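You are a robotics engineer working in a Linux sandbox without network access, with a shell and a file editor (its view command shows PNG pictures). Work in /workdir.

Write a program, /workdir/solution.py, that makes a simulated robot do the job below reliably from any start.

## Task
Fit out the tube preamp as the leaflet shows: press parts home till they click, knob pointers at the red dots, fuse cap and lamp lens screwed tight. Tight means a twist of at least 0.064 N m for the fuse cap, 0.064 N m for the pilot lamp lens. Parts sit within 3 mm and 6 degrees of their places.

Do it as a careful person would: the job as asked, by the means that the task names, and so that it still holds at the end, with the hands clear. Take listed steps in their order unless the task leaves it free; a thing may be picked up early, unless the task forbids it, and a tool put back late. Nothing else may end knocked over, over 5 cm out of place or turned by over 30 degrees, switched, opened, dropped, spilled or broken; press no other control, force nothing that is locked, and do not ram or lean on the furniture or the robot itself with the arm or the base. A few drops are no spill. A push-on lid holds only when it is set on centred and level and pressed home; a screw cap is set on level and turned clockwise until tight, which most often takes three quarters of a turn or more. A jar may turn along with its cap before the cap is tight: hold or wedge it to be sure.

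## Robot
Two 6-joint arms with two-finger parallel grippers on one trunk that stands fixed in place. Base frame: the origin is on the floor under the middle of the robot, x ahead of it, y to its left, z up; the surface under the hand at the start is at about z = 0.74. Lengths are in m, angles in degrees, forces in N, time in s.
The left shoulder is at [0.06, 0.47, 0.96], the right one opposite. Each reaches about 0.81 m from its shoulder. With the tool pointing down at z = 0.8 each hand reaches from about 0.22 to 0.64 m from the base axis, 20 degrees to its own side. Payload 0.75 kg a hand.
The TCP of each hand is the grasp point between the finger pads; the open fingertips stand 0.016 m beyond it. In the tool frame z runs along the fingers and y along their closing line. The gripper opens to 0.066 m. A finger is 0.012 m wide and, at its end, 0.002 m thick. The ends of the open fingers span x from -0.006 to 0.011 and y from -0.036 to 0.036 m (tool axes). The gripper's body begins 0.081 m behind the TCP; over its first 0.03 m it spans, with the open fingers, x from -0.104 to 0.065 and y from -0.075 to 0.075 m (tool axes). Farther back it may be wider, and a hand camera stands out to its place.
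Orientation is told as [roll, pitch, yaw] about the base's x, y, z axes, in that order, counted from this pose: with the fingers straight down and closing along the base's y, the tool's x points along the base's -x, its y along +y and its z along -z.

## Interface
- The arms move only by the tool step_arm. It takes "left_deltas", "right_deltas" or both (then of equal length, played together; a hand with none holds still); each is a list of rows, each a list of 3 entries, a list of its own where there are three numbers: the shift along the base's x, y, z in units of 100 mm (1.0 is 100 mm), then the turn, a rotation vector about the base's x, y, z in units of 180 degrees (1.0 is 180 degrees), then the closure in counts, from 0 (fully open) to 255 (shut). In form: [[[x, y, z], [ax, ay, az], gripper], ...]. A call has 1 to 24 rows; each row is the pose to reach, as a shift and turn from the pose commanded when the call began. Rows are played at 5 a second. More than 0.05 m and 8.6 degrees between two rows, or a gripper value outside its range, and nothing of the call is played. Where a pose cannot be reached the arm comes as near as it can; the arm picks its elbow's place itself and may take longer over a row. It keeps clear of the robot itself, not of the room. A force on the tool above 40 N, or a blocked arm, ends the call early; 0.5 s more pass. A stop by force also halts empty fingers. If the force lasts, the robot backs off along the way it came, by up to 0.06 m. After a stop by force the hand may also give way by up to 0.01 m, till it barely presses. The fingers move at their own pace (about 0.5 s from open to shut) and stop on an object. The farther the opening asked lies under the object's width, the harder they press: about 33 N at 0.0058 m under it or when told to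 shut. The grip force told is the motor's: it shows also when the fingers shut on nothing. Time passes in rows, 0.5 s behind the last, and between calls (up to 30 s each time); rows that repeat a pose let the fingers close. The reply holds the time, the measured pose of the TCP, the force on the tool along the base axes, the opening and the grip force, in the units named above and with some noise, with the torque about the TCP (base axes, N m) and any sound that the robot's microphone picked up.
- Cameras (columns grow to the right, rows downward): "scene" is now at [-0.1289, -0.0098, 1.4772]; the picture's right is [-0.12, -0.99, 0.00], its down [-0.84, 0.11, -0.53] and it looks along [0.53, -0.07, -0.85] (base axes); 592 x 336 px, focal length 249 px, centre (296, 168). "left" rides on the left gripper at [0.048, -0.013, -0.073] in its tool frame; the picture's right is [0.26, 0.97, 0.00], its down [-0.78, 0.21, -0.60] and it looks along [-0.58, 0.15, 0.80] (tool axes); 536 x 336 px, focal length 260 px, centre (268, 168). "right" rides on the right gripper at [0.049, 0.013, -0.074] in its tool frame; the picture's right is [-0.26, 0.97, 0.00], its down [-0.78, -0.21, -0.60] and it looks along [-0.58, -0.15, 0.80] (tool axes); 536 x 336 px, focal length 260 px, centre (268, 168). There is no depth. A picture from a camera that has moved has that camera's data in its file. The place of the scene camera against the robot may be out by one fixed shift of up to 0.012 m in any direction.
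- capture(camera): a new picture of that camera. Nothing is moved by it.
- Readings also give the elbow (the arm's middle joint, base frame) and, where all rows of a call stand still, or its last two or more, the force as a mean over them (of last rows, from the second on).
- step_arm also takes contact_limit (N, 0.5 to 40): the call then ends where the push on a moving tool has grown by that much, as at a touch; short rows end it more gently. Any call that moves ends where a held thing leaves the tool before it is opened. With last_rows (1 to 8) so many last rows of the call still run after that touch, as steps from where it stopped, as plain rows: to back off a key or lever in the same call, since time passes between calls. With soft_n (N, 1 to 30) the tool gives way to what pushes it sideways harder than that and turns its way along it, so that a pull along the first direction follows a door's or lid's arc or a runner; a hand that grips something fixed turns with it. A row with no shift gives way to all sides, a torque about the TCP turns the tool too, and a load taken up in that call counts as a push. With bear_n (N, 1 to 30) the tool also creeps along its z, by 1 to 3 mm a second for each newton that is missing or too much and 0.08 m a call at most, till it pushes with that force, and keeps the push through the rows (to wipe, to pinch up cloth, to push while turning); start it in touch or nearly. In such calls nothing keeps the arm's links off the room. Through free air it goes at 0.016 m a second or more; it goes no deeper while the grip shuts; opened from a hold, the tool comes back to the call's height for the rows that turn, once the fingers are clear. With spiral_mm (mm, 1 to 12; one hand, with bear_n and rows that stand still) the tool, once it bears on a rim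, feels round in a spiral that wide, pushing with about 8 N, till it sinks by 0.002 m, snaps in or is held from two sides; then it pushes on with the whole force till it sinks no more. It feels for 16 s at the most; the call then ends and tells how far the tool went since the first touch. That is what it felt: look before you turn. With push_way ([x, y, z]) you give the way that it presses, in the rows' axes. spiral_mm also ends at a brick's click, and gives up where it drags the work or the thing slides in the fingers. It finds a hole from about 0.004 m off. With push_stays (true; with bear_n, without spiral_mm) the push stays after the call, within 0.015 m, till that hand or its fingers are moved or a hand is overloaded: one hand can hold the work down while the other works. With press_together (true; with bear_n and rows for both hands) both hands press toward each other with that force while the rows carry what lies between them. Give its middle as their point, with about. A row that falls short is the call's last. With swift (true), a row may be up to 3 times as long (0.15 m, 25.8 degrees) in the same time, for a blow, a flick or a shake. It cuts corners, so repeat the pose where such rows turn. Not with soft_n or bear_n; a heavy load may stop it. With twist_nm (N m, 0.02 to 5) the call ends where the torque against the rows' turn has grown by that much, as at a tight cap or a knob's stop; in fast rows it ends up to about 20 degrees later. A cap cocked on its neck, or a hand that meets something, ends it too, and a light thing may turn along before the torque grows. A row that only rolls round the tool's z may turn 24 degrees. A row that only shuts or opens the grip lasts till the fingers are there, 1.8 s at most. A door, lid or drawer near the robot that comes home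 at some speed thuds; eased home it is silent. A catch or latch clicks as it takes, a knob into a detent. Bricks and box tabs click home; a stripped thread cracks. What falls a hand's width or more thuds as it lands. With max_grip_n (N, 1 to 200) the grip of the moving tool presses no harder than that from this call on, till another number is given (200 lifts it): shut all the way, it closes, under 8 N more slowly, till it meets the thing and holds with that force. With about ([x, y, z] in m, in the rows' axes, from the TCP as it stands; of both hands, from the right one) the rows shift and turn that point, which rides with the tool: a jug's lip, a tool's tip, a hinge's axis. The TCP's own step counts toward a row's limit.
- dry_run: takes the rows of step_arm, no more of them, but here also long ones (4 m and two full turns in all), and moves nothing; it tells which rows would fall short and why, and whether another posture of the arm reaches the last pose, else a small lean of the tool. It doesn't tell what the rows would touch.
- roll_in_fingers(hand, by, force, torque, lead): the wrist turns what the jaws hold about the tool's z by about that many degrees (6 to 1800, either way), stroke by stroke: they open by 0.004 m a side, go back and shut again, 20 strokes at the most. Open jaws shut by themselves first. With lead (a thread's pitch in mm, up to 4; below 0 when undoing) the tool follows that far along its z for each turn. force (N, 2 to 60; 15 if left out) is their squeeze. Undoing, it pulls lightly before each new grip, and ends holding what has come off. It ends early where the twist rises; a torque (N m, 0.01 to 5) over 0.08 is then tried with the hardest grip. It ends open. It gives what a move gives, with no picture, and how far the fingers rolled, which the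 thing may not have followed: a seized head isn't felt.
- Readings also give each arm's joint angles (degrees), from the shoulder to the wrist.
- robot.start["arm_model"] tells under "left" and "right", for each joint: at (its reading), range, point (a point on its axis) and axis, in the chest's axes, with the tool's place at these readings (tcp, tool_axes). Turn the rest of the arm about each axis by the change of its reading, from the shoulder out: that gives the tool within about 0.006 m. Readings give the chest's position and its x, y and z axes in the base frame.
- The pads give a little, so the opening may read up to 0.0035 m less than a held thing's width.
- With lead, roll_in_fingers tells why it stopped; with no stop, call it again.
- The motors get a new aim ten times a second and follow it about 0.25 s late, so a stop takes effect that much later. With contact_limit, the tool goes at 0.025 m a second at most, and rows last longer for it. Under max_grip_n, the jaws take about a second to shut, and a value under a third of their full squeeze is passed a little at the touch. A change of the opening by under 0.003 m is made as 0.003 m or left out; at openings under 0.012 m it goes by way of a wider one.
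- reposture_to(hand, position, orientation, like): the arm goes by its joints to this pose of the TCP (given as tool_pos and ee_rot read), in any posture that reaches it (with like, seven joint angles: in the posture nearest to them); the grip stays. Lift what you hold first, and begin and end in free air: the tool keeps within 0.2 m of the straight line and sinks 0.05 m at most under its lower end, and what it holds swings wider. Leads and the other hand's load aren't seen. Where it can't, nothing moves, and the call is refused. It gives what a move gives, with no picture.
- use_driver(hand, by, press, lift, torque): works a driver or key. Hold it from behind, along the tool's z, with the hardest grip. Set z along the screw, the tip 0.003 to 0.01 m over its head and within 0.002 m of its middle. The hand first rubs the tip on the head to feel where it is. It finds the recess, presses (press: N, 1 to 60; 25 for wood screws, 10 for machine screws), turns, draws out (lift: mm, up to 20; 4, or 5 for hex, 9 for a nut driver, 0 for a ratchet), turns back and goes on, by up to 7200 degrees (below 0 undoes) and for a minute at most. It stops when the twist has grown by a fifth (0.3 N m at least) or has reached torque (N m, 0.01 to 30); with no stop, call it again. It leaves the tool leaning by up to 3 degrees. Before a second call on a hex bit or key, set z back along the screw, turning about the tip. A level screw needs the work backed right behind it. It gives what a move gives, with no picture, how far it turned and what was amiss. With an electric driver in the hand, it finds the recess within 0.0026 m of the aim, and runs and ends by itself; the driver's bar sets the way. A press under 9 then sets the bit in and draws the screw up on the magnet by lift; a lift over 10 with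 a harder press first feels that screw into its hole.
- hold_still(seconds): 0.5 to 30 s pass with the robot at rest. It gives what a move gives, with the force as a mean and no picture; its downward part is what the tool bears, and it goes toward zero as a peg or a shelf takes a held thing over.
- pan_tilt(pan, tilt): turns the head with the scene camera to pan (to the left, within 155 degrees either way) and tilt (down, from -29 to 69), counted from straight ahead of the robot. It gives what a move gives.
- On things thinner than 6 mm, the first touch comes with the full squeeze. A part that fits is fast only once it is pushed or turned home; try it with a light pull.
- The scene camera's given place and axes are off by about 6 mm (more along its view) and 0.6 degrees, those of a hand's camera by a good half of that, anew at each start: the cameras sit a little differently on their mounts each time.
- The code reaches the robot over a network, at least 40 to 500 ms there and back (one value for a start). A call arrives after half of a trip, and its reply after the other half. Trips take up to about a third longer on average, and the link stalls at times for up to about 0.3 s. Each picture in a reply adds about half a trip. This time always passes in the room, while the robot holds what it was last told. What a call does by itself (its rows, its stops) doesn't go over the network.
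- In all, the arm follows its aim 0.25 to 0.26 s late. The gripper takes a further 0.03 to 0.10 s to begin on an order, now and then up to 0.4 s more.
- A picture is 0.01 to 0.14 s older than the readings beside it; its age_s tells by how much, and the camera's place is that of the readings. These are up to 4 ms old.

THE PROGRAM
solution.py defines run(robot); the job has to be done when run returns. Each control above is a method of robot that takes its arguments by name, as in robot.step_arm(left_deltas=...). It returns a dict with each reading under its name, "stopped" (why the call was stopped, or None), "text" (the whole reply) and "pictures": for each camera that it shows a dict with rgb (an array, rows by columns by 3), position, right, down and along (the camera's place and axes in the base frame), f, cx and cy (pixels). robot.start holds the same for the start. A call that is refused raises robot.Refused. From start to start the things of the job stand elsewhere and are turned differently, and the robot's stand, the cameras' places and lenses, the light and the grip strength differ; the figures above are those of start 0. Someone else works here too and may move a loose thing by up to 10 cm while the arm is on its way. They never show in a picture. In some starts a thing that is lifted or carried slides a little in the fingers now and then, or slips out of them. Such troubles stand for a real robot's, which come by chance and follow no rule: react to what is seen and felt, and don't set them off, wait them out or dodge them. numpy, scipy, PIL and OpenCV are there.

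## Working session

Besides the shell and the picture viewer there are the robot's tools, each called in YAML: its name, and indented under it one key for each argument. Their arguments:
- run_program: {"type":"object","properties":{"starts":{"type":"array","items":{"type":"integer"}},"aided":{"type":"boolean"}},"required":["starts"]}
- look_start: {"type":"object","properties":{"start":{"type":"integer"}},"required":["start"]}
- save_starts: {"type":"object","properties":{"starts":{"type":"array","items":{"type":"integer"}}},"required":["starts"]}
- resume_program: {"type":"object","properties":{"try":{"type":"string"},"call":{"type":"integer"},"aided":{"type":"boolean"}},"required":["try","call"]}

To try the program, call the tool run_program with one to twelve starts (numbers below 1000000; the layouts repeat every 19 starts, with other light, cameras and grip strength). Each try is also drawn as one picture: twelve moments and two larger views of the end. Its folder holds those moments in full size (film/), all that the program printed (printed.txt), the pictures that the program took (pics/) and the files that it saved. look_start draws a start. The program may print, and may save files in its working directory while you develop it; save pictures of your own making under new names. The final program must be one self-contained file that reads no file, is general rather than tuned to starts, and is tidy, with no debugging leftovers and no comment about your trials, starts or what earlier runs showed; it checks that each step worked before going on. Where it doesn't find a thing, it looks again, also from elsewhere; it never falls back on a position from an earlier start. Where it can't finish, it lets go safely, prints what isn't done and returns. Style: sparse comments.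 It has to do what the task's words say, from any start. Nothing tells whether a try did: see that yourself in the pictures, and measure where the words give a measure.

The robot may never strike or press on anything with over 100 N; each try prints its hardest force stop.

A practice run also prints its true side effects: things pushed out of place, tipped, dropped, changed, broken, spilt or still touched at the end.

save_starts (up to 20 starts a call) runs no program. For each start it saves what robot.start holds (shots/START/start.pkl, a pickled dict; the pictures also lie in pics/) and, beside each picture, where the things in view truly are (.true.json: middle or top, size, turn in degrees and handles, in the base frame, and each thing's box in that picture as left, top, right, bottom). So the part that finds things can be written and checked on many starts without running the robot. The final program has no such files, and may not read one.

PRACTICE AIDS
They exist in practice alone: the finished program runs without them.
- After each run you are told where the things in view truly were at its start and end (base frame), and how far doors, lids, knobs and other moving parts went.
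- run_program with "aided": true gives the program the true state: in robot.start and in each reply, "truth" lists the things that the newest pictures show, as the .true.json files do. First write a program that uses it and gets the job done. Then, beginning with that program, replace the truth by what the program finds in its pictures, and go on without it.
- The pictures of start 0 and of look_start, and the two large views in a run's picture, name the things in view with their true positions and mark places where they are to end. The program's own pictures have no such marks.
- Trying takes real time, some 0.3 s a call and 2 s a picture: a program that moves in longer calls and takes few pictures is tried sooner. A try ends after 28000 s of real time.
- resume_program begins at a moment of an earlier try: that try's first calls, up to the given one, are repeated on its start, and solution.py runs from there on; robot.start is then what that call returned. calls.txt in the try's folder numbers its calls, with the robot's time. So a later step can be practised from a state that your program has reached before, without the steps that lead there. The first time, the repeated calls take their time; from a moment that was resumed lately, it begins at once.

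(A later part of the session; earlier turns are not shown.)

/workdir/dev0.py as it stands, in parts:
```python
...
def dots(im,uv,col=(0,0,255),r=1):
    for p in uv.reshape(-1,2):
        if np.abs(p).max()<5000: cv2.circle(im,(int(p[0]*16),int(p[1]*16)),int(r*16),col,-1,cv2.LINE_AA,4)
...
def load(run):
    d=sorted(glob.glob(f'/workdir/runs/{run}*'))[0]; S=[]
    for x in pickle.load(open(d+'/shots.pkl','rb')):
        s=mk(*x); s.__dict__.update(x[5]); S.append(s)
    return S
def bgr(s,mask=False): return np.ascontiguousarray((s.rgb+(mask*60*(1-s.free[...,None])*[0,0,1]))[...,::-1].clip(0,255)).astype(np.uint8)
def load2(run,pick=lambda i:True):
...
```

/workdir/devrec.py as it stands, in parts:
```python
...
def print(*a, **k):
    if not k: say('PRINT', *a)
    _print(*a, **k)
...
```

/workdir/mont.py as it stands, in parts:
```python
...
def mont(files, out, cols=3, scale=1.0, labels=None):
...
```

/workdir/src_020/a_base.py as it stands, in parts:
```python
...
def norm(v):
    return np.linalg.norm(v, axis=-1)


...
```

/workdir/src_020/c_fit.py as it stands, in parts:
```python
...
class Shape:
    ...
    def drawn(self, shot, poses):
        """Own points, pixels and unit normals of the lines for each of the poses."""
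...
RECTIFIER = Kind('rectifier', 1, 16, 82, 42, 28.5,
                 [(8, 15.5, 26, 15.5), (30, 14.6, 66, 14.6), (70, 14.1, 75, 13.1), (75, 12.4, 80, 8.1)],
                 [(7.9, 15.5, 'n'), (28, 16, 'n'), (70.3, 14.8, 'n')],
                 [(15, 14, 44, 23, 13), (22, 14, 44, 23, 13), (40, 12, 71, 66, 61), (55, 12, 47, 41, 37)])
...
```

```bash
cd /workdir && sed -n 290,510p src/g_job.py; cat dev0.py devrec.py sect.py plan.sh mk.sh lg.sh
```

```text
                            self.set_down(goal, move[1])
                        return
        raise Trouble(f'a {part.kind.name} stands where no hand can take it')

    # ------------------------------------------------------------ fitting

    def latched(self):
        return self.arm.heard.count('snap') > self.arm.heard.count('pop')

    def enter(self, seat, put):
        """Brings the load into its seat far enough to be let go of. True if it went straight in."""
        arm, kind = self.arm, seat.kind
        goal, clear = seat.at(seat.led - 2 * MM), seat.entry + 14 * MM
        self.carry(goal, put, clear - goal[2, 3])
        for attempt in range(24 if kind is FUSE else 9):
            self.lower(goal, put)
            blocked = self.foot[2] > seat.caught and kind is not FUSE
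            if blocked:
                arm.push(3, self.foot)
                say('nudged', (self.foot - seat.pose[:3, 3]) / MM, 'F', arm.force)  #dev
            feel = blocked and self.foot[2] > seat.caught and attempt % 3 == 2
            if feel:
                arm.bear(6)
            if self.foot[2] < seat.caught or feel or self.latched():
                self.see_load(blocked or attempt > 0)
                say('entered', (self.foot - seat.pose[:3, 3]) / MM, 'F', arm.force)  #dev
                depth, aside = seat.caught - self.foot[2], norm((self.foot - seat.pose[:3, 3])[:2])
                if self.latched() or (depth > 0 and aside < 2 * MM + depth / 2):
                    return tilt_of(self.tool @ self.held) < 4 and not (feel or (kind in KNOBS and (blocked or attempt)))
            tag('high')  #dev
            arm.rise(clear - self.foot[2])
            self.see_load(True)
        raise Mishap(f'the {kind.name} does not go in')

    def push_until_click(self, point, forces):
        for force in forces:
            if self.latched() or not self.arm.push(force, point):
                break
            say('push', force, self.tool[:3, 3] / MM, self.arm.force)  #dev

    def press_home(self, part, seat):
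        """Presses on the top of a part with the fingertips until it clicks."""
        arm, kind = self.arm, seat.kind
        top = seat.pose[:3, 3] + UP * (kind.height - 6.5 * MM * (kind is TUBE))
        headings = arm.heading(top) + np.arange(-60, 61, 15)
        poses = [pose(leaning(heading, tilt), top) @ pose(None, (-5 * MM * (tilt > 0), 0, -16.5 * MM))
                 for tilt in TILTS for heading in headings]
        merit = merits(poses, 12 * MM, [other for other in self.parts if norm((other.pose - seat.pose)[:2, 3]) > 0.01])
        merit -= (0.2 * TILTS[:, None] + 0.04 * np.abs(headings - arm.heading(top))).ravel()
        goal = next((poses[k] for k in np.argsort(-merit) if arm.reaches(poses[k], 10)), poses[-1])
        tips = apply(inv(goal), top)
        tag('press')  #dev
        say('goal', describe([goal]))  #dev
        arm.opening = 0 if kind is FUSE else 12 * MM
        self.travel(arm.above(goal, tips, 0.028))
        self.look()
        self.sink(raised(goal, -MM), tips, free=False)
        say('touch', (apply(self.tool, tips) - top) / MM, arm.force)  #dev
        self.push_until_click(top, (5,) if kind is FUSE else (8, 14, 20, 25, 30))
        say('pressed', (apply(self.tool, tips) - top) / MM, arm.force)  #dev
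        arm.rise(0.03)
        arm.send([], kind.width + GAP)
        tag('after')  #dev

    def aim_pointer(self, part, seat):
        """Turns a knob that stands on its shaft, between the open fingers, toward the red dot."""
        arm, middle = self.arm, pose(None, seat.pose[:3, 3])
        tag('point')  #dev
        for _ in range(3):
            if abs(yaw_of(part.pose)) < 2 or norm(apply(self.tool, PAD) - apply(part.pose, UP * part.kind.grip)) > 6 * MM:
                return
            if self.shut(part, 200):
                off = yaw_of(with_pointer(self.look(), part.kind, part.pose))
                say('off %.1f' % off)  #dev
                arm.line(middle @ pose(rot(-UP * off * DEG)) @ inv(middle) @ arm.tool, free=False)
                arm.let_go(part.kind.width + GAP)
            self.inspect(part, seat)

    def twist(self, seat, heading, tilt, turn, lift):
        """Turns the hand about the axis of a seat, from a heading on. Gives the clockwise twist at the end."""
        arm, q, path = self.arm, self.arm.q, []
        for angle in np.linspace(0, turn, int(abs(turn) / 8.05) + 2)[1:]:
            q = arm.must_solve(inv(self.bias) @ grasp_pose(seat.kind, seat.at(seat.led + lift), heading + angle, tilt), q)
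            path.append(q)
        arm.follow(path, False)
        return -arm.torque @ self.tool[:3, 2]

    def screw_tight(self, part, seat):
        """Turns a part clockwise until it is down and the fingers slip on it at more than the twist asked for."""
        arm, kind, twists, placed = self.arm, seat.kind, [], False
        heading, tilt = plan_stroke(arm, seat, self.others(part))
        start = grasp_pose(kind, seat.at(seat.led), heading, tilt)
        tag('screw')  #dev
        say('heading %.0f tilt %d' % (heading, tilt))  #dev
        for stroke in range(28):
            error = apply(self.tool, PAD) - apply(start, PAD)
            if arm.astray or not placed or norm(error[:2]) > 3.5 * MM or abs(error[2]) > 4 * MM:
                self.back_off(part)
                arm.opening = kind.width + GAP
                self.travel(arm.above(start, PAD, 0.028))
                self.look()
                self.sink(start, PAD)
            say('start', error / MM, (apply(self.tool, PAD) - apply(start, PAD)) / MM)  #dev
            if not self.shut(part, TURNING_GRIP if stroke < 15 else 200):
                if not placed and stroke:
                    self.lose(part, 'has not stayed in its seat')
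                placed = False
                continue
            placed = True
            twists.append([self.twist(seat, heading - turn, tilt, -STROKE / 3, -2 * MM)
                           for turn in np.arange(0, STROKE, STROKE / 3) if not arm.astray])
            say('stroke', np.round(100 * np.array(twists[-1])), 'F', arm.force, 'w %.1f' % (arm.width / MM))  #dev
            arm.let_go(kind.width + GAP)
            tight = len(twists) > 3 and np.median(np.concatenate(twists[-3:])) > TIGHT
            if tight and self.inspect(part, seat)[2, 3] < 1.8 * MM:
                for _ in range(HARD):  #dev
                    self.twist(seat, heading - STROKE, tilt, STROKE, MM); self.shut(part, 200)  #dev
                    say('HARD stroke', [round(100 * self.twist(seat, heading - turn, tilt, -STROKE / 3, -2 * MM)) for turn in (0, 40, 80)]); arm.let_go(kind.width + GAP); self.inspect(part, seat)  #dev
                return
            if not arm.astray:
                self.twist(seat, heading - STROKE, tilt, STROKE, MM)
        raise Trouble(f'the {kind.name} does not come tight')

    def home(self, part, seat):
        return part.pose[2, 3] < seat.pose[2, 3] + 2.5 * MM if part.kind is FUSE else self.latched()

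    def fasten(self, part, seat):
        """Presses or screws home a part that stands in its seat, and checks that it is."""
        kind = part.kind
        if kind in SCREWED:
            self.screw_tight(part, seat)
            self.back_off(part)
        else:
            self.inspect(part, seat)
            if kind in KNOBS and not self.latched():
                self.aim_pointer(part, seat)
            self.back_off(part)
            for _ in range(3):
                if not self.home(part, seat):
                    self.press_home(part, seat)
                    self.inspect(part, seat)
            if not self.home(part, seat):
                raise Mishap(f'the {kind.name} does not go home')
            if kind in KNOBS and abs(yaw_of(part.pose)) > 4.5:
                raise Mishap(f'the {kind.name} points past its dot')
        part.pose, part.seated = seat.pose, True
        say('DONE')  #dev

    def plan(self, seat, loose):
        """An arm, a part and the move that takes it straight to the seat, or None."""
        for part in loose:
            for arm in self.nearest_arms(seat.pose[:3, 3]):
                move = plan_move(arm, part, seat.at(seat.led), self.others(part), seat.kind in KEYED,
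                                 40 if seat.kind is RECTIFIER else 28)
                if move:
                    return arm, part, move
        return None

    def bring(self, seat):
        """One try at getting a part into the seat. Gives it, or None if it was only moved or found elsewhere."""
        kind = seat.kind
        if self.missing(kind):
            self.seek(kind)
        loose = sorted((part for part in self.parts if part.kind is kind and not part.seated),
                       key=lambda part: min(arm.distance(part.pose[:3, 3]) for arm in self.arms))
        if not loose:
            raise Trouble(f'no {kind.name} was found for {seat.name}')
        inside = [part for part in loose if norm((part.pose - seat.pose)[:2, 3]) < 5 * MM]
        if inside and kind in SCREWED:
            self.use(self.nearest_arms(seat.pose[:3, 3])[0])
            return inside[0]
        plan = self.plan(seat, inside or loose)
        if not plan:
            return self.relay((inside or loose)[0])
        arm, part, move = plan
        self.use(arm)
        say('move', describe(move))  #dev
        if not self.take(part, move[0]):
            return None
        arm.heard = ''
        if self.enter(seat, move[1]) and kind in KNOBS + PINNED:
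            self.push_until_click(self.foot, (8, 14, 19))
        self.release()
        tag('after')  #dev
        part.pose = seat.at(seat.led) if kind in SCREWED else seat.pose
        return part

    def fit(self, seat):
        kind = seat.kind
        for _ in range(12):
            step(seat)  #dev
            try:
                part = self.bring(seat)
                if part:
                    return self.fasten(part, seat)
            except Mishap as why:
                print(f'{seat.name}: {why}')
                self.free_hand()
        raise Trouble(f'no {kind.name} could be fitted at {seat.name}')

    def free_hand(self):
        """Sets down whatever is held, and lifts the hand."""
        for _ in range(3):
            try:
                return self.put_aside() if self.load else self.arm.rise(0.04)
            except Mishap as why:
                print(why)
        raise Trouble('the hand could not be freed')

    def park(self):
        if self.load:
            self.free_hand()
        self.arm.opening = max(self.arm.opening, 0.03)
        self.travel(self.rest_pose(self.arm))
import pickle,sys,json,glob,os
_f=sorted(glob.glob('/workdir/src/[a-y]_*.py'))
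exec(compile(''.join(open(f).read() for f in _f),'all','exec'))
from mont import mont
from scipy.optimize import least_squares
np.set_printoptions(precision=2,suppress=True,linewidth=200)
def crop(sh,X,half,size=300,gamma=1,flip=True):
    """upright crop around point X; returns image and mapping"""
    c=sh.project(np.array(X,float)); u=sh.project(np.array(X)+UP*.002)-c
    d=norm(np.array(X)-sh.camera[:3,3]); k=size/2/(half*sh.focal/d)
    a=np.arctan2(u[0],-u[1]) if flip and norm(u)>.3 else 0
    A=k*np.array([[np.cos(a),np.sin(a)],[-np.sin(a),np.cos(a)]]); M=np.c_[A,size/2-A@c]
    im=cv2.warpAffine((255*(sh.rgb/255)**gamma)[...,::-1],M,(size,size),flags=cv2.INTER_CUBIC).clip(0,255).astype(np.uint8)
    return np.ascontiguousarray(im),lambda uv: uv@A.T+M[:,2]
def dots(im,uv,col=(0,0,255),r=1):
    for p in uv.reshape(-1,2):
        if np.abs(p).max()<5000: cv2.circle(im,(int(p[0]*16),int(p[1]*16)),int(r*16),col,-1,cv2.LINE_AA,4)
def fit_rim(shots,x,y,z,r,halves='nf',reach=(3,2,1.5,1.2),minel=.35,fix=()):
    v=np.array([x,y,z,r],float)
    for R in reach:
        O=[]
        for sh in shots:
            if unit(sh.camera[:3,3]-v[:3]*MM)[2]<minel: continue
            own,uv,n=[a[0] for a in Shape([],[(0,v[3],halves)]).drawn(sh,pose(None,v[:3]*MM)[None])]
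            s,g=nearest_edges(sh,uv,n,R); ok=g>10
            if ok.sum()>=3: O.append((sh,own[ok]/v[3],(uv+s[:,None,None]*n)[ok],n[ok]))
        v0=v.copy()
        f=lambda v: np.concatenate([((sh.project(o*v[3]+v[:3]*MM)-uv)*n).sum(-1).mean(1) for sh,o,uv,n in O]+[(v-v0)*[100*(i in fix) for i in range(4)]])
        s=least_squares(f,v,loss='cauchy',f_scale=.25); v=s.x
    return v,len(O),np.median(np.abs(s.fun)).round(2)
def mk(rgb,f,c,cam,free,*a):
    s=Shot(dict(rgb=rgb,f=f,cx=c[0]+.5,cy=c[1]+.5),cam); s.free=np.float32(free); return s
def load(run):
    d=sorted(glob.glob(f'/workdir/runs/{run}*'))[0]; S=[]
    for x in pickle.load(open(d+'/shots.pkl','rb')):
        s=mk(*x); s.__dict__.update(x[5]); S.append(s)
    return S
def bgr(s,mask=False): return np.ascontiguousarray((s.rgb+(mask*60*(1-s.free[...,None])*[0,0,1]))[...,::-1].clip(0,255)).astype(np.uint8)
def load2(run,pick=lambda i:True):
    d=sorted(glob.glob(f'/workdir/runs/{run}*'))[0]; S=[]
    P=sorted(glob.glob(d+'/pics/*.png'),key=lambda p:int(os.path.basename(p).split('_')[0]))[3:]
    P=[p for p in P if 'scene' not in p]
    f=open(d+'/meta.pkl','rb'); A=[]
    try:
        while 1:
            x=pickle.load(f); A+=x if isinstance(x,list) else [x]
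    except Exception: pass
    for k,(x,p) in enumerate(zip(A,P)):
        x[5]['k']=k
        if pick(x[5]):
            s=mk(cv2.imread(p)[...,::-1],x[1],x[2],x[3],np.unpackbits(x[4]).reshape(336,-1)); s.__dict__.update(x[5]); S.append(s)
    return S
def remask(s):
    s.free[:]=1; mount=inv(s.tool)@s.model
    for side in (-1,1) if s.width>15*MM else ():
        c=(FINGER.reshape(-1,3)+[0,s.width/2,0])*[1,side,1]
        cv2.fillConvexPoly(s.free,cv2.convexHull(np.int32(s.project(c,mount))),0.)
def true_of(s,kind,T):
    W=s.__dict__.get('true',s.chassis); p=apply(T,UP*kind.height/2); best=None
    for t in s.truth or []:
        c=apply(inv(W),t['centre'])
        if kind.name.split()[-1][:4] in t['name'].replace('rectifier tube','rectifier') and ('shield' in t['name'])==(kind is SHIELD) and norm(c-p)<.025 and (best is None or norm(c-p)<norm(best[0]-p)): best=(c,t['tilt'],t['yaw'])
    return best
def unpack(d):
    s=Shot.__new__(Shot); s.__dict__.update(d); s.rgb=np.float32(s.rgb); s.free=np.ones(s.rgb.shape[:2],np.float32); s.blurs={}; s.camera=s.model.copy(); remask(s); return s
KIND={k.name:k for k in KINDS}


# ---- dev recorder
import pickle, traceback, time
T0 = time.time(); META = open('meta.pkl', 'wb')
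np.set_printoptions(precision=1, suppress=True, linewidth=220, floatmode='fixed')
REC = dict(shots=[], tag='', step='', truth=None, t=0, log=[], job=None)
LOG = open('log.txt', 'w')
def say(*a): print('%4.0f %-12s' % (REC['t'], REC['step'] + ':' + REC['tag']), *a, file=LOG, flush=True)
_print = print
def print(*a, **k):
    if not k: say('PRINT', *a)
    _print(*a, **k)
def tag(t): REC['tag'] = t
def step(seat): REC['step'] = seat.kind.name.split()[-1][:5] + ' ' + seat.name.replace(' ', '')[:6]; REC['tag'] = ''; say('wall %.0f' % (time.time() - T0))
def describe(move): return REC['job'].arm.side + ' ' + ' '.join('%s h%.0f t%.0f' % ((T[:3, 3] / MM).round().astype(int), yaw_of(T[:3, :3] @ TOOL_DOWN), tilt_of(T)) for T in move)
_look, _note, _send, _init = Arm.look, Arm.note, Arm.send, Job.__init__
def look(self):
    s = _look(self); j = REC['job']
    pickle.dump((None, s.focal, s.centre, s.camera, np.packbits(s.free > 0), dict(true=true_frame(self), tag=REC['tag'], step=REC['step'], side=self.side, model=s.camera.copy(), tool=self.tool, width=self.width, t=REC['t'], chassis=self.chassis, truth=REC['truth'],
        held=j.held.copy() if j.load else None, parts=[(p.kind.name, p.pose.copy(), p.seated, p is j.load) for p in j.parts])), META); META.flush(); return s
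STD = ('time_s', 'left_', 'right_', 'chest', 'head pan', 'left joints', 'right joints', 'stops so', 'picture', 'camera')
def note(self, reply):
    _note(self, reply); self.raw = np.radians(reply[self.side + '_joint angles'])[Chain.JOINTS]; REC['t'] = reply['time_s']
    if reply.get('truth') is not None and reply.get('pictures'): REC['truth'] = reply['truth']
    h = ' / '.join(l for l in reply['text'].split('\n') if l.strip() and not l.startswith(STD))
    if h and (self.stopped or reply.get('heard') or not reply.get('pictures')): say('   >>', h.replace('; the commanded pose is now the measured one', ';=').replace('it sank and bears again, or is held from two sides', 'sank')[:300])
def send(self, aims, then=None, **o):
    q0 = self.q; r = _send(self, aims, then, **o)
    REC['log'].append(dict(side=self.side, tag=REC['step'] + ':' + REC['tag'], t=REC['t'], q0=q0, aims=np.array(aims if len(aims) else [self.aim]), raw=self.raw, q=self.q, drag=self.drag.copy(), trim=self.trim.copy(), F=self.force, M=self.torque, tool=self.tool, w=self.width)); return r
def init(self, robot): REC['job'] = self; _init(self, robot)
Arm.look, Arm.note, Arm.send, Job.__init__ = look, note, send, init
def dump():
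    pickle.dump(REC['log'], open('log.pkl', 'wb')); pickle.dump(REC.get('extra'), open('extra.pkl', 'wb'))
def true_frame(arm):
    for t in (REC['truth'] or []) + ([] if 'frame' in REC else list(arm.robot.start.get('truth') or [])):
        if 'chassis' in t['name']: REC['frame'] = pose(rot(UP * (t['yaw'] + 90) * DEG), (t['centre'][0], t['centre'][1], .802))
    return REC.get('frame', arm.chassis)
def truth_of(job, kind, T):
    W = true_frame(job.arm); p = apply(T, UP * kind.height / 2); o = []
    for t in REC['truth'] or []:
        c = apply(inv(W), t['centre'])
        if kind.name.split()[-1][:4] in t['name'] and ('shield' in t['name']) == (kind is SHIELD) and norm(c - p) < .025:
            o.append('| err %s yaw %.0f tilt %s' % ((p - c) / MM, t['yaw'] + 90 - rotvec(W)[2] / DEG, t['tilt']))
    return ' '.join(o)
def final_truth(job):
    job.robot.capture(camera='scene'); _print('end at %.0f s' % REC['t'])
def run(robot):
    global TURNING_GRIP, HARD
    key = round(robot.start['left_tool_pos'][0] * 1e4 + robot.start['right_tool_pos'][1] * 1e4)
    n, which = min(PLAN.items(), key=lambda e: abs(KEYS[e[0]] - key))
    if abs(KEYS[n] - key) > 1: n, which = -1, list(range(18))
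    say('start', n, which)
    try:
        job = Job(robot); job.survey()
        if 'hard' in which: HARD = 2
        if 'all' in which: which = list(range(18))
        for k in which:
            if isinstance(k, int):
                try: job.fit(SEATS[k])
                except Trouble as why:
                    print('GAVE UP', why)
                    if job.load: job.free_hand()
        job.park(); final_truth(job)
    except Exception: print(traceback.format_exc())
    finally: say('wall %.0f' % (time.time() - T0)); dump()
#!/bin/bash
cd /workdir; python3 - "$1" > plan_.py <<'F'
import pickle,sys
P=eval(sys.argv[1]); K={}
for n in P:
    s=pickle.load(open(f'shots/{n}/start.pkl','rb')); K[n]=round(s['left_tool_pos'][0]*1e4+s['right_tool_pos'][1]*1e4)
print('PLAN, KEYS =',P,',',K)
F
cat plan_.py; ./mk.sh devrec.py plan_.py sect.py
#!/bin/bash
cd /workdir; cat src/[a-y]_*.py "$@" > solution.py; python3 -c "import ast;ast.parse(open('solution.py').read())"; wc -l solution.py
#!/bin/bash
# lg.sh run [regex to drop]
sed -e 's/bias \[0.0 0.0 0.0\] //; s/  */ /g; s/\[ /[/g; s/-0\.0/0/g; s/0\.0/0/g; s/(right hand)//; s/(left hand)//; s/the force on the tool passed its limit/LIMIT/; s/(the readings are from after the stop)//' /workdir/runs/$1/log.txt | grep -Ev "${2:-zzz}" | cut -c1-${3:-170}
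```

```bash
cd /workdir && ls runs | tail -14; for n in 22 27; do ./lg.sh 020_start$n "zzz" 190 | head -60; echo; done
```

```text
019_start17
019_start18
020_start1
020_start21
020_start22
020_start24
020_start25
020_start26
020_start27
020_start28
020_start29
020_start30
020_start31
020_start4
 0 : start -1 [0, 1, 2, 3, 4, 5, 6, 7, 8, 9, 10, 11, 12, 13, 14, 15, 16, 17]
 71 recti RECTIF: wall 101
 85 recti RECTIF:stock found 0.74 input transformer [90 305.0 -43.0]
 85 recti RECTIF:stock found 0.72 input transformer [90 230 -43.0]
 85 recti RECTIF:stock found 0.52 rectifier [153.0 268.0 -43.0]
 85 recti RECTIF:stock found 0.49 small tube [20 235.0 -43.0]
 85 recti RECTIF:stock found 0.48 small tube [20 300 -43.0]
 85 recti RECTIF:stock found 0.46 small tube [-41.0 235.0 -43.0]
 85 recti RECTIF:stock found 0.43 small tube [-40 300 -43.0]
 85 recti RECTIF:stock move left [149 271 5] h-40 t36 [58 -19 49] h-40 t36
 98 recti RECTIF:pre locate 00 0.69 [-1.4 1.9 1.2] yaw 0 | err [-1.8 2.1 1.2] yaw 0 tilt 0
 98 recti RECTIF:pre PRINT RECTIFIER: a rectifier is no longer where it was
 101 recti RECTIF: wall 157
 115 recti RECTIF:stock found 0.53 rectifier [153.0 269.0 -43.0]
 115 recti RECTIF:stock move left [149 272 5] h-40 t36 [58 -19 49] h-40 t36
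 125 recti RECTIF:pre locate 00 0.69 [-1.4 0.9 1.0] yaw 0 | err [-1.9 2.0 1.0] yaw 0 tilt 0
 125 recti RECTIF:pre PRINT RECTIFIER: a rectifier is no longer where it was
 128 recti RECTIF: wall 198
 142 recti RECTIF:stock found 0.55 rectifier [153.0 269.0 -43.0]
 142 recti RECTIF:stock move left [149 272 5] h-40 t36 [58 -19 49] h-40 t36
 152 recti RECTIF:pre locate 00 0.75 [-1.4 0.9 1.1] yaw 0 | err [-1.8 2.0 1.1] yaw 0 tilt 0
 152 recti RECTIF:pre PRINT RECTIFIER: a rectifier is no longer where it was
 155 recti RECTIF: wall 243
 169 recti RECTIF:stock found 0.54 rectifier [153.0 269.0 -43.0]
 169 recti RECTIF:stock move left [149 272 5] h-40 t36 [58 -19 49] h-40 t36
 179 recti RECTIF:pre locate 00 0.75 [-1.1 1.1 0.9] yaw 0 | err [-1.6 2.3 0.9] yaw 0 tilt 0
 179 recti RECTIF:pre PRINT RECTIFIER: a rectifier is no longer where it was
 182 recti RECTIF: wall 287
 196 recti RECTIF:stock found 0.54 rectifier [153.0 269.0 -43.0]
 196 recti RECTIF:stock move left [149 272 5] h-40 t36 [58 -19 49] h-40 t36
 206 recti RECTIF:pre locate 00 0.80 [-1.3 1.0 0.9] yaw 0 | err [-1.8 2.2 0.9] yaw 0 tilt 0
 206 recti RECTIF:pre PRINT RECTIFIER: a rectifier is no longer where it was
 209 recti RECTIF: wall 327
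 223 recti RECTIF:stock found 0.55 rectifier [153.0 269.0 -43.0]
 223 recti RECTIF:stock move left [149 272 5] h-40 t36 [58 -19 49] h-40 t36
 233 recti RECTIF:pre locate 00 0.69 [-1.2 1.2 0.9] yaw 0 | err [-1.6 2.4 0.9] yaw 0 tilt 0
 233 recti RECTIF:pre PRINT RECTIFIER: a rectifier is no longer where it was
 236 recti RECTIF: wall 368
 250 recti RECTIF:stock found 0.55 rectifier [153.0 269.0 -43.0]
 250 recti RECTIF:stock move left [149 272 5] h-40 t36 [58 -19 49] h-40 t36
 260 recti RECTIF:pre locate 00 0.71 [-1.3 1.0 1.0] yaw 0 | err [-1.8 2.2 1.0] yaw 0 tilt 0
 260 recti RECTIF:pre PRINT RECTIFIER: a rectifier is no longer where it was
 263 recti RECTIF: wall 412
 277 recti RECTIF:stock found 0.56 rectifier [153.0 269.0 -43.0]
 277 recti RECTIF:stock move left [149 272 5] h-40 t36 [58 -19 49] h-40 t36
 287 recti RECTIF:pre locate 00 0.67 [-1.5 0.9 1.0] yaw 0 | err [-1.9 2.1 1.0] yaw 0 tilt 0
 287 recti RECTIF:pre PRINT RECTIFIER: a rectifier is no longer where it was
 290 recti RECTIF: wall 448
 304 recti RECTIF:stock found 0.55 rectifier [153.0 269.0 -43.0]
 304 recti RECTIF:stock move left [149 272 5] h-40 t36 [58 -19 49] h-40 t36
 314 recti RECTIF:pre locate 00 0.69 [-1.3 1.1 0.9] yaw 0 | err [-1.7 2.3 0.9] yaw 0 tilt 0
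 314 recti RECTIF:pre PRINT RECTIFIER: a rectifier is no longer where it was
 317 recti RECTIF: wall 487
 331 recti RECTIF:stock found 0.54 rectifier [153.0 269.0 -43.0]
 331 recti RECTIF:stock move left [149 272 5] h-40 t36 [58 -19 49] h-40 t36
 340 recti RECTIF:pre locate 00 0.69 [-1.2 1.1 1.0] yaw 0 | err [-1.7 2.3 1.0] yaw 0 tilt 0
 340 recti RECTIF:pre PRINT RECTIFIER: a rectifier is no longer where it was
 343 recti RECTIF: wall 526
 357 recti RECTIF:stock found 0.55 rectifier [153.0 269.0 -43.0]
 357 recti RECTIF:stock move left [149 272 5] h-40 t36 [58 -19 49] h-40 t36

 0 : start -1 [0, 1, 2, 3, 4, 5, 6, 7, 8, 9, 10, 11, 12, 13, 14, 15, 16, 17]
 65 recti RECTIF: wall 93
 77 recti RECTIF:stock found 0.70 input transformer [90 305.0 -43.0]
 77 recti RECTIF:stock found 0.69 input transformer [91.0 230 -43.0]
 77 recti RECTIF:stock found 0.50 rectifier [152.0 269.0 -43.0]
 77 recti RECTIF:stock found 0.47 small tube [20 300 -43.0]
 77 recti RECTIF:stock found 0.42 small tube [-40 301.0 -43.0]
 77 recti RECTIF:stock found 0.42 small tube [21.0 236.0 -43.0]
 77 recti RECTIF:stock found 0.40 small tube [-42.0 234.0 -43.0]
 77 recti RECTIF:stock move left [148 272 5] h-40 t36 [58 -19 49] h-40 t36
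 90 recti RECTIF:pre locate 0.33 0.67 [-0.1 -0.3 -0.6] yaw 0 | err [-2.1 1.7 -0.6] yaw 0 tilt 0
 93 recti RECTIF:at locate 0.18 0.58 [0.1 -0.2 -0.6] yaw 0 | err [-2.0 1.5 -1.2] yaw 0 tilt 0
 93 recti RECTIF:at PRINT RECTIFIER: a rectifier is no longer where it was
 95 recti RECTIF: wall 151
 108 recti RECTIF:stock found 0.52 rectifier [152.9 268.7 -43.0]
 108 recti RECTIF:stock found 0.35 tube shield [310.9 190.7 -50]
 108 recti RECTIF:stock move left [149 272 5] h-40 t36 [58 -19 49] h-40 t36
 118 recti RECTIF:pre locate 0.30 0.67 [-0.4 -0.3 -0.2] yaw 0 | err [-1.5 1.4 -0.2] yaw 0 tilt 0
 120 recti RECTIF:at locate 0.17 0.66 [-0.8 0.2 -0.2] yaw 0 | err [-2.3 1.6 -0.5] yaw 0 tilt 0
 120 recti RECTIF:at PRINT RECTIFIER: a rectifier is no longer where it was
 123 recti RECTIF: wall 195
 135 recti RECTIF:stock found 0.52 rectifier [152.5 268.4 -43.0]
 135 recti RECTIF:stock move left [149 271 5] h-40 t36 [58 -19 49] h-40 t36
 145 recti RECTIF:pre locate 0.34 0.78 [-0.2 0 -0.4] yaw 0 | err [-1.7 1.4 -0.4] yaw 0 tilt 0
 147 recti RECTIF:at locate 0.17 0.61 [-0.3 0.2 -0.3] yaw 0 | err [-2.1 1.6 -0.7] yaw 0 tilt 0
 147 recti RECTIF:at PRINT RECTIFIER: a rectifier is no longer where it was
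 150 recti RECTIF: wall 235
 162 recti RECTIF:stock found 0.50 rectifier [152.3 269.4 -43.0]
 162 recti RECTIF:stock move left [149 272 5] h-40 t36 [58 -19 49] h-40 t36
 172 recti RECTIF:pre locate 0.34 0.67 [-0.3 -0.7 -0.6] yaw 0 | err [-2.0 1.7 -0.6] yaw 0 tilt 0
 175 recti RECTIF:at locate 0.18 0.71 [-0.1 -0.1 -0.6] yaw 0 | err [-2.1 1.6 -1.2] yaw 0 tilt 0
 175 recti RECTIF:at PRINT RECTIFIER: a rectifier is no longer where it was
 177 recti RECTIF: wall 277
 189 recti RECTIF:stock found 0.52 rectifier [152.0 268.7 -43.0]
 189 recti RECTIF:stock move left [148 272 5] h-40 t36 [58 -19 49] h-40 t36
 199 recti RECTIF:pre locate 0.35 0.69 [-0.1 -0.1 -0.6] yaw 0 | err [-2.1 1.6 -0.6] yaw 0 tilt 0
 202 recti RECTIF:at locate 0.20 0.73 [0.2 -0.1 -0.6] yaw 0 | err [-2.0 1.5 -1.2] yaw 0 tilt 0
 202 recti RECTIF:at grasp error [0.7 1.2 4.2]
 205 recti RECTIF:at locate 0.26 0.74 [-0.1 0.2 -0.1] yaw 0 | err [-2.1 1.7 -1.3] yaw 0 tilt 0
 205 recti RECTIF:at grasp error [2.1 -2.8 4.6]
 208 recti RECTIF:at locate 0.19 0.73 [0 -0.1 0.2] yaw 0 | err [-2.1 1.6 -1.1] yaw 0 tilt 0
 208 recti RECTIF:at PRINT RECTIFIER: a rectifier is no longer where it was
 210 recti RECTIF: wall 326
 223 recti RECTIF:stock found 0.51 rectifier [152.9 268.7 -43.0]
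 223 recti RECTIF:stock move left [149 272 5] h-40 t36 [58 -19 49] h-40 t36
 232 recti RECTIF:pre locate 0.35 0.59 [-0.6 -0.3 -0.5] yaw 0 | err [-1.7 1.4 -0.5] yaw 0 tilt 0
 235 recti RECTIF:at locate 0.17 0.71 [-0.3 0.2 -0.6] yaw 0 | err [-2.0 1.6 -1.2] yaw 0 tilt 0
 235 recti RECTIF:at PRINT RECTIFIER: a rectifier is no longer where it was
 237 recti RECTIF: wall 366
 250 recti RECTIF:stock found 0.52 rectifier [152.3 268.4 -43.0]
 250 recti RECTIF:stock move left [149 271 5] h-40 t36 [58 -19 49] h-40 t36
 259 recti RECTIF:pre locate 0.31 0.78 [-0.2 0.2 -0.5] yaw 0 | err [-1.9 1.6 -0.5] yaw 0 tilt 0
 262 recti RECTIF:at locate 0.17 0.66 [-0.5 0 0.1] yaw 0 | err [-2.5 1.6 -0.4] yaw 0 tilt 0
 262 recti RECTIF:at PRINT RECTIFIER: a rectifier is no longer where it was
 264 recti RECTIF: wall 407
 276 recti RECTIF:stock found 0.52 rectifier [152.1 268.6 -43.0]
 276 recti RECTIF:stock move left [148 272 5] h-40 t36 [58 -19 49] h-40 t36
 286 recti RECTIF:pre locate 0.35 0.71 [-0.4 -0.1 -0.5] yaw 0 | err [-2.3 1.4 -0.5] yaw 0 tilt 0
 288 recti RECTIF:at locate 0.19 0.69 [0 0 -0.6] yaw 0 | err [-2.3 1.5 -1.1] yaw 0 tilt 0
 288 recti RECTIF:at PRINT RECTIFIER: a rectifier is no longer where it was
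```

```bash
cd /workdir && cat mont.py; cat > t20.py <<'E'
from dev0 import *
ims=[]
for run in ('020_start22','020_start27','020_start21'):
    S=load2(run,lambda m:m['step'].startswith('recti') and m['tag'] in('pre','at') and m['t']<125)
    for s in S[:2]:
        im=bgr(s); T=[p[1] for p in s.parts if p[0]=='rectifier'][0]
        _,uv,_=RECTIFIER.shape.drawn(s,T[None]); dots(im,uv[0],r=.7)
        ims.append(np.ascontiguousarray(im[::-1,::-1]))
cv2.imwrite('v/a.png',mont(ims,2))
E
python3 t20.py
```

```text
import sys, cv2, numpy as np
def mont(files, out, cols=3, scale=1.0, labels=None):
    ims=[cv2.imread(f) if isinstance(f,str) else f for f in files]
    ims=[cv2.resize(i,None,fx=scale,fy=scale,interpolation=cv2.INTER_CUBIC) for i in ims]
    h=max(i.shape[0] for i in ims); w=max(i.shape[1] for i in ims)
    rows=(len(ims)+cols-1)//cols
    M=np.zeros((rows*h,cols*w,3),np.uint8)
    for k,i in enumerate(ims):
        M[k//cols*h:k//cols*h+i.shape[0],k%cols*w:k%cols*w+i.shape[1]]=i
        if labels: cv2.putText(M,str(labels[k]),(k%cols*w+3,k//cols*h+14),0,0.5,(0,255,255),1)
    cv2.imwrite(out,M)
if __name__=='__main__':
    mont(sys.argv[4:],sys.argv[1],int(sys.argv[2]),float(sys.argv[3]),[f.split('/')[-1] for f in sys.argv[4:]])Traceback (most recent call last):
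  File "/workdir/t20.py", line 9, in <module>
    cv2.imwrite('v/a.png',mont(ims,2))
                          ~~~~^^^^^^^
  File "/workdir/mont.py", line 11, in mont
    cv2.imwrite(out,M)
    ~~~~~~~~~~~^^^^^^^
cv2.error: OpenCV(4.12.0) :-1: error: (-5:Bad argument) in function 'imwrite'
> Overload resolution failed:
>  - Expected 'filename' to be a str or path-like object
>  - Expected 'filename' to be a str or path-like object
```

View /workdir/v/a.png

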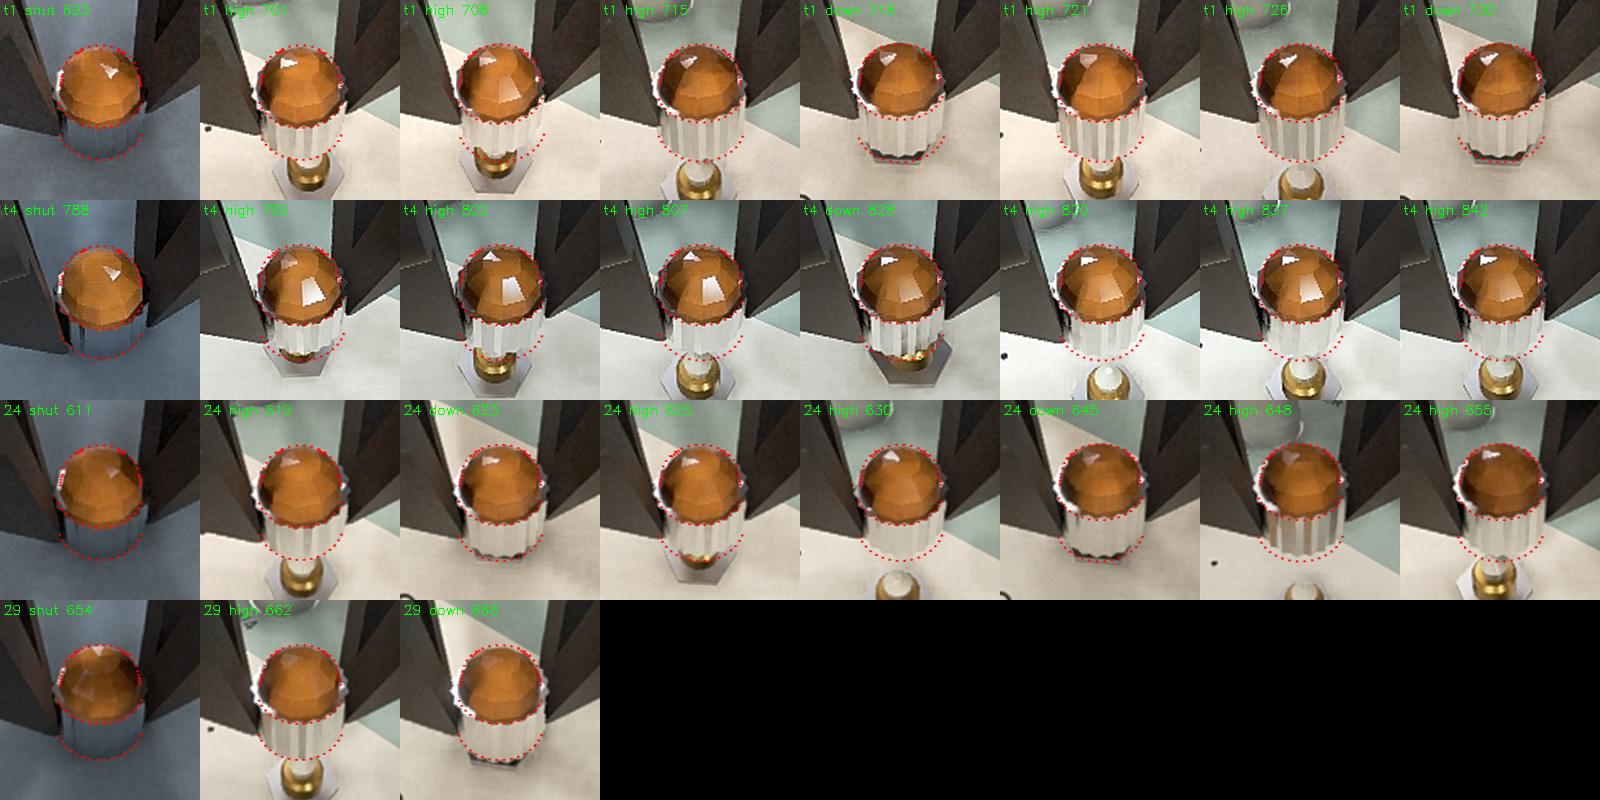

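```bash
cd /workdir && sed -i "s#cv2.imwrite('v/a.png',mont(ims,2))#mont(ims,'v/a.png',2)#" t20.py && python3 t20.py
```

```text
(no output)
```

View /workdir/v/a.png

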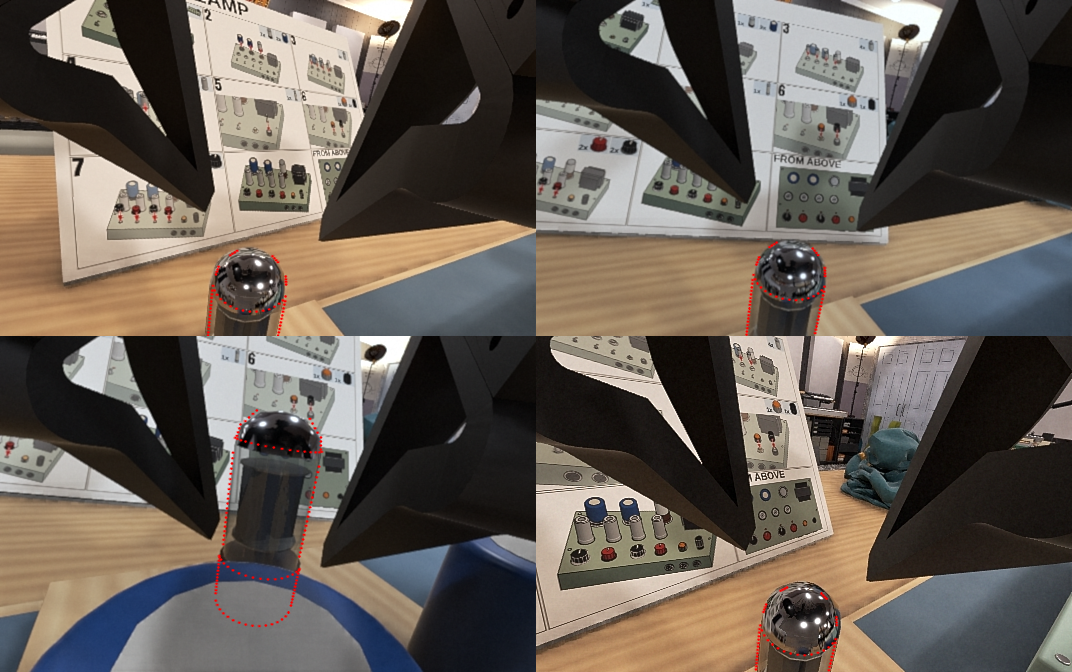

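```bash
cd /workdir && cat fake.py tf.py; grep -n "PL" -A8 sf.py | head -30; cat ed.py
```

```text
"""kinematic stand-in for the robot: checks row limits and runs the motion code offline"""
import pickle,numpy as np
def make(G,k=2):
    class Fake:
        class Refused(Exception): pass
        def __init__(s):
            s.start=pickle.load(open(f'/workdir/shots/{k}/start.pkl','rb')); s.K={x:G['Chain'](s.start,x) for x in('left','right')}
            s.q={x:s.K[x].zero.copy() for x in s.K}; s.w={x:.066 for x in s.K}; s.t=0; s.n=0; s.trace=[]; s.m={x:s.q[x].copy() for x in s.K}
        def settle(s,x): s.m[x]=np.clip(s.m[x],s.q[x]-G["SAG"]-G["PLAY"],s.q[x]-G["SAG"]+G["PLAY"])
        def reply(s):
            r=dict(time_s=s.t,text='',stopped=None); s.n+=1
            for x in s.K:
                s.settle(x); q=s.m[x]; T=s.K[x].forward(q)
                r.update({x+'_tool_pos':T[:3,3],x+'_ee_rot':G['Rotation'].from_matrix(T[:3,:3]@G['TOOL_DOWN']).as_euler('xyz',degrees=True),x+'_joint angles':np.degrees(np.insert(q,2,0)),x+'_width':s.w[x],x+'_contact_force':[0,0,0],x+'_torque':[0,0,0]})
            return r
        def step_arm(s,left_deltas=None,right_deltas=None,**kw):
            for x,rows in(('left',left_deltas),('right',right_deltas)):
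                if not rows: continue
                assert len(rows)<=24
                T0=P=s.K[x].forward(s.q[x])
                for d,a,g in rows:
                    T=G['pose'](G['rot'](np.array(a)*np.pi)@T0[:3,:3],T0[:3,3]+np.array(d)/10)
                    assert np.linalg.norm((T-P)[:3,3])<.05 and np.linalg.norm(G['rotvec'](T@G['inv'](P)))<np.radians(8.6) and 0<=g<=255
                    s.q[x]=s.K[x].inverse(T,s.q[x],False); s.settle(x); P=T; s.w[x]=max(s.least,.066*(1-g/255)); s.trace.append((dict(s.q),dict(s.w)))
                s.t+=.2*len(rows)+.7
            return s.reply()
        def reposture_to(s,hand,position,orientation,like):
            s.q[hand]=np.radians(like)[[0,1,3,4,5,6]]; s.t+=3; return s.reply()
        def roll_in_fingers(s,**k): return s.reply()
        def capture(s,camera): return s.start
    return Fake()
def hand(G,w):
    F=G['FINGER'].reshape(-1,3); P=[(F+[0,w/2,0])*[1,s,1] for s in(-1,1)]
    P.append([(x,y,z) for x in np.linspace(-.03,.065,5) for y in np.linspace(-.075,.075,7) for z in (-.081,-.111)])
    P.append([(x,y,z) for x in np.linspace(-.104,-.03,4) for y in (-.03,0,.03) for z in (-.081,-.111)])
    return np.vstack(P)
def gaps(G,r):
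    o=[]
    for q,w in r.trace:
        A,B=[G['apply'](r.K[x].forward(q[x]+np.radians([0,1.1,.5,0,.1,0])),hand(G,w[x])) for x in('left','right')]
        o.append(np.linalg.norm(A[:,None]-B[None],axis=2).min())
    return np.array(o)
import fake,sys,numpy as np,os
from sf import PL
os.makedirs('/tmp/tf',exist_ok=True); src=open('solution.py').read(); os.chdir('/tmp/tf')
G={}; exec(compile(src,'solution.py','exec'),G); pose=G['pose']
NM=dict(zip('xfmr rect tube shield fuse cap lens gain level'.split(),G['KINDS']))
CH=eval(sys.argv[1]) if len(sys.argv)>1 else (.535,.05)
def survey(s):
    for a in s.arms:
        a.chassis=s.rough=pose(None,(*CH,.802)); a.reset(s.rest_pose(a))
    s.parts=[G['Part'](NM[n],pose(None,np.array(p)/1000)) for n in NM for p in PL[n]]
    for a in s.arms:
        for area in G['AREAS']: s.take_stock(a,area*[1,a.sign,1])
J=G['Job']; J.survey=survey; G['dump']=lambda:0; J.note_stock=lambda *a:0
J.look=lambda s:None; J.locate=lambda s,p,span,e=():0; G['Imprint']=lambda *a:None; G['PLAN']={2:list(range(18))}; G['KEYS']={2:0}
def see(s,t=0): s.load.pose=s.tool@s.held; return s.load.pose
J.see_load=see
def insp(s,p,seat): p.pose=seat.pose; return np.eye(4)
J.inspect=insp
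def bear(a,f): a.line(G['raised'](a.tool,-.011)); a.astray=True
def push(a,f,p): a.heard+='snap'; return False
G['Arm'].bear=bear; G['Arm'].push=push
sh=J.shut
def shut(s,p,f):
    r.least=p.kind.width; return sh(s,p,f)
J.shut=shut
r=fake.make(G,2); n=[0]; r.least=.02
st=r.step_arm
def step_arm(**k):
    o=st(**k)
    for x in('left','right'): o[x+'_torque']=np.array([0,0,.2])
    return o
r.step_arm=step_arm
G['run'](r); print(r.t,r.n)
g=fake.gaps(G,r); print('gap',g.min())
2:PL=dict(rect=[(153,268,-43)],xfmr=[(90,305,-43),(90,230,-43)],tube=[(-40,300,-43),(-40,235,-43),(20,300,-43),(20,235,-43)],
3- shield=[(150,-215,-50),(150,-275,-50),(88,-215,-50),(88,-275,-50)],gain=[(15,-215,-50),(-50,-215,-50)],level=[(15,-275,-50),(-50,-275,-50)],fuse=[(-50,-335,-50)],cap=[(15,-335,-50)],lens=[(88,-335,-50)],cup=[(-50,-335,-50)])
4-SH=dict(
5-rect=([(8,16,22,16),(26,14.3,64,14.3),(66,14.3,72,14),(72,14,78,10.5),(78,10.5,81.5,4)],[(7,16,'n'),(23,15.7,'n'),(67,14.3,'n')]),
6-xfmr=([(11,18,54,18),(54,18,58,15.5)],[(59,11.5,'nf'),(7.5,17,'n')]),
7-tube=([(10,10.2,42,10.2),(16,6.5,38,6.5),(43,10.2,48,9),(48,9,53,2.5),(53,1.5,58,1)],[(43,10.2,'n'),(48,9,'n'),(8,9.5,'n')]),
8-shield=([(12,12,60,12)],[(63,11,'nf'),(63,5,'nf'),(61,12,'n'),(0,12.5,'n')]),
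9-gain=([(4,13.7,18,12.7)],[(19,12.5,'nf'),(0,16,'n'),(2.5,15.7,'n')]),
10-level=([(4,11.9,18,11)],[(19,10.8,'nf'),(0,14,'n'),(2.5,13.7,'n')]),
--
17:    for s in S: s.items=[(n,p) for n in PL for p in PL[n] if (p[1]>0)==(s.side=='left')]
18-    return S
19-def close():
20-    S=[]
21-    for run,seq in (('011_start2',[('rect',0),('xfmr',1),('xfmr',0),('tube',3),('tube',1),('tube',2)]),('010_start2',[('rect',0),('xfmr',1),('tube',3),('shield',3)]),('011_start5',[None,('gain',1),('fuse',0),('cap',0),('lens',0)]),('010_start5',[('fuse',0),('lens',0),('cap',0),None]),('009_start2',None),('009_start5',None)):
22-        if seq is None: continue
23-        A=[s for s in load(run) if s.tag.endswith(':at')]
24-        for s,it in zip(A,seq):
25:            if it: s.items=[(it[0],PL[it[0]][it[1]])]+[('cup',PL['cup'][0])]*(it[0]=='fuse'); S.append(s)
26-    return S
27-def overlay(s,n,p,SH,size=260,cam=None):
28-    h=max(w[2] for w in SH[n][0]); h=max([h]+[r[0] for r in SH[n][1]]); X=(np.array(p)+[0,0,h/2])*MM
29-    im,m=crop(s,X,max(h*.65,22)*MM,size,.7); dots(im,m(Shape(*SH[n]).drawn(s,pose(None,np.array(p)*MM)[None])[1]),r=.9); return im
30-if __name__=='__main__':
31-    C=close(); ims=[]
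32:    for n in PL:
33-        c=[(s,p) for s in C for m,p in s.items if m==n][:1]
34-        V=[s for s in shots((8,)) if s.tag in('view7','view4','view6')]
35-        for s in V:
36-            for m,p in s.items:
def sub(f,a,b):
    s=open(f).read(); assert s.count(a)>=1,(f,a); open(f,'w').write(s.replace(a,b))
def between(f,a,b,new):
    s=open(f).read(); i=s.index(a); j=s.index(b,i); open(f,'w').write(s[:i]+new+s[j:])
A,B,C,E,P,J='src/d_arm.py','src/b_see.py','src/c_fit.py','src/e_cell.py','src/f_plan.py','src/g_job.py'
```

```bash
cd /workdir && cat > t21.py <<'E'
import pickle,glob,numpy as np
np.set_printoptions(precision=1,suppress=True,linewidth=200)
R=[]
for d in sorted(glob.glob('runs/020_*')):
    for e in pickle.load(open(d+'/log.pkl','rb')):
        R.append((np.degrees(e['q'][2]),np.linalg.norm(e['F']),e['tag'],d[-2:]))
free=[r for r in R if r[2].split(':')[1] in('pre','at','stock','high')]
for lo,hi in((10,25),(25,30),(30,35),(35,40),(40,45),(45,50),(50,60),(60,80),(80,140)):
    f=np.array([r[1] for r in free if lo<=r[0]<hi])
    if len(f): print(lo,hi,len(f),np.percentile(f,[50,90,99,100]))
import collections
D=collections.defaultdict(list)
for r in R:
    s,t=r[2].split(':')
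    if t in('pre','at','high','down','press','stock'): D[s,t].append(r[0])
for s in dict.fromkeys(k[0] for k in D):
    print('%-13s'%s,' '.join('%s %2.0f/%2.0f'%(t,np.min(D[s,t]),np.median(D[s,t])) for t in('stock','pre','at','high','down','press') if (s,t) in D))
E
python3 t21.py
```

```text
10 25 30 [11.7 23.4 28.6 29.9]
25 30 40 [14.3 23.4 27.2 27.7]
30 35 38 [11.3 25.3 27.7 28.5]
35 40 107 [ 8.9 24.1 28.6 29.8]
40 45 164 [ 9.1 23.8 28.  28.7]
45 50 98 [ 9.6 23.3 24.2 24.5]
50 60 227 [ 8.  19.3 24.1 25.4]
60 80 420 [ 8.  17.2 22.5 23.1]
80 140 401 [ 9.1 13.2 15.8 17.3]
recti RECTIF  stock 19/44 pre 27/63 at 44/69 high 37/41 down 34/40 press 34/39
trans INPUT2  pre 71/77 at 71/78 high 36/43 down 36/43 press 37/42
trans INPUT1  pre 52/57 at 52/57 high 38/42 down 38/43 press 31/38
tube V4       pre 110/113 at 110/113 high 35/42 down 32/43 press 33/38
tube V3       pre 99/101 at 99/101 high 41/47 down 41/47
tube V2       pre 78/81 at 79/81 high 40/44 down 40/45
tube V1       pre 63/72 at 64/74 high 47/58 down 46/59 press 48/51
shiel V4      stock 24/89 pre 35/79 at 35/42 high 41/49 down 41/61 press 22/37
shiel V3      pre 34/59 at 34/59 high 42/62 down 42/76 press 20/34
shiel V2      pre 34/54 at 34/54 high 42/66 down 42/82 press 23/33
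shiel V1      pre 30/45 at 21/38 high 39/73 down 38/91 press 35/49
fuse FUSE     pre 89/92 at 89/92 high 39/53 down 39/53
lens POWER    pre 45/53 at 45/52 high 35/52 down 34/54
cap FUSE      pre 68/72 at 69/72 high 40/48 down 40/48
knob GAIN1    stock 80/82 pre 53/74 at 54/74 high 57/75 down 56/77 press 68/76
knob LEVEL1   stock 82/92 pre 54/77 at 53/78 high 50/64 down 49/64 press 60/65
knob GAIN2    pre 33/83 at 34/83 high 34/54 down 33/52 press 24/35
knob LEVEL2   stock 68/81 pre 62/82 at 61/81 high 33/40 down 36/41 press 29/33
```

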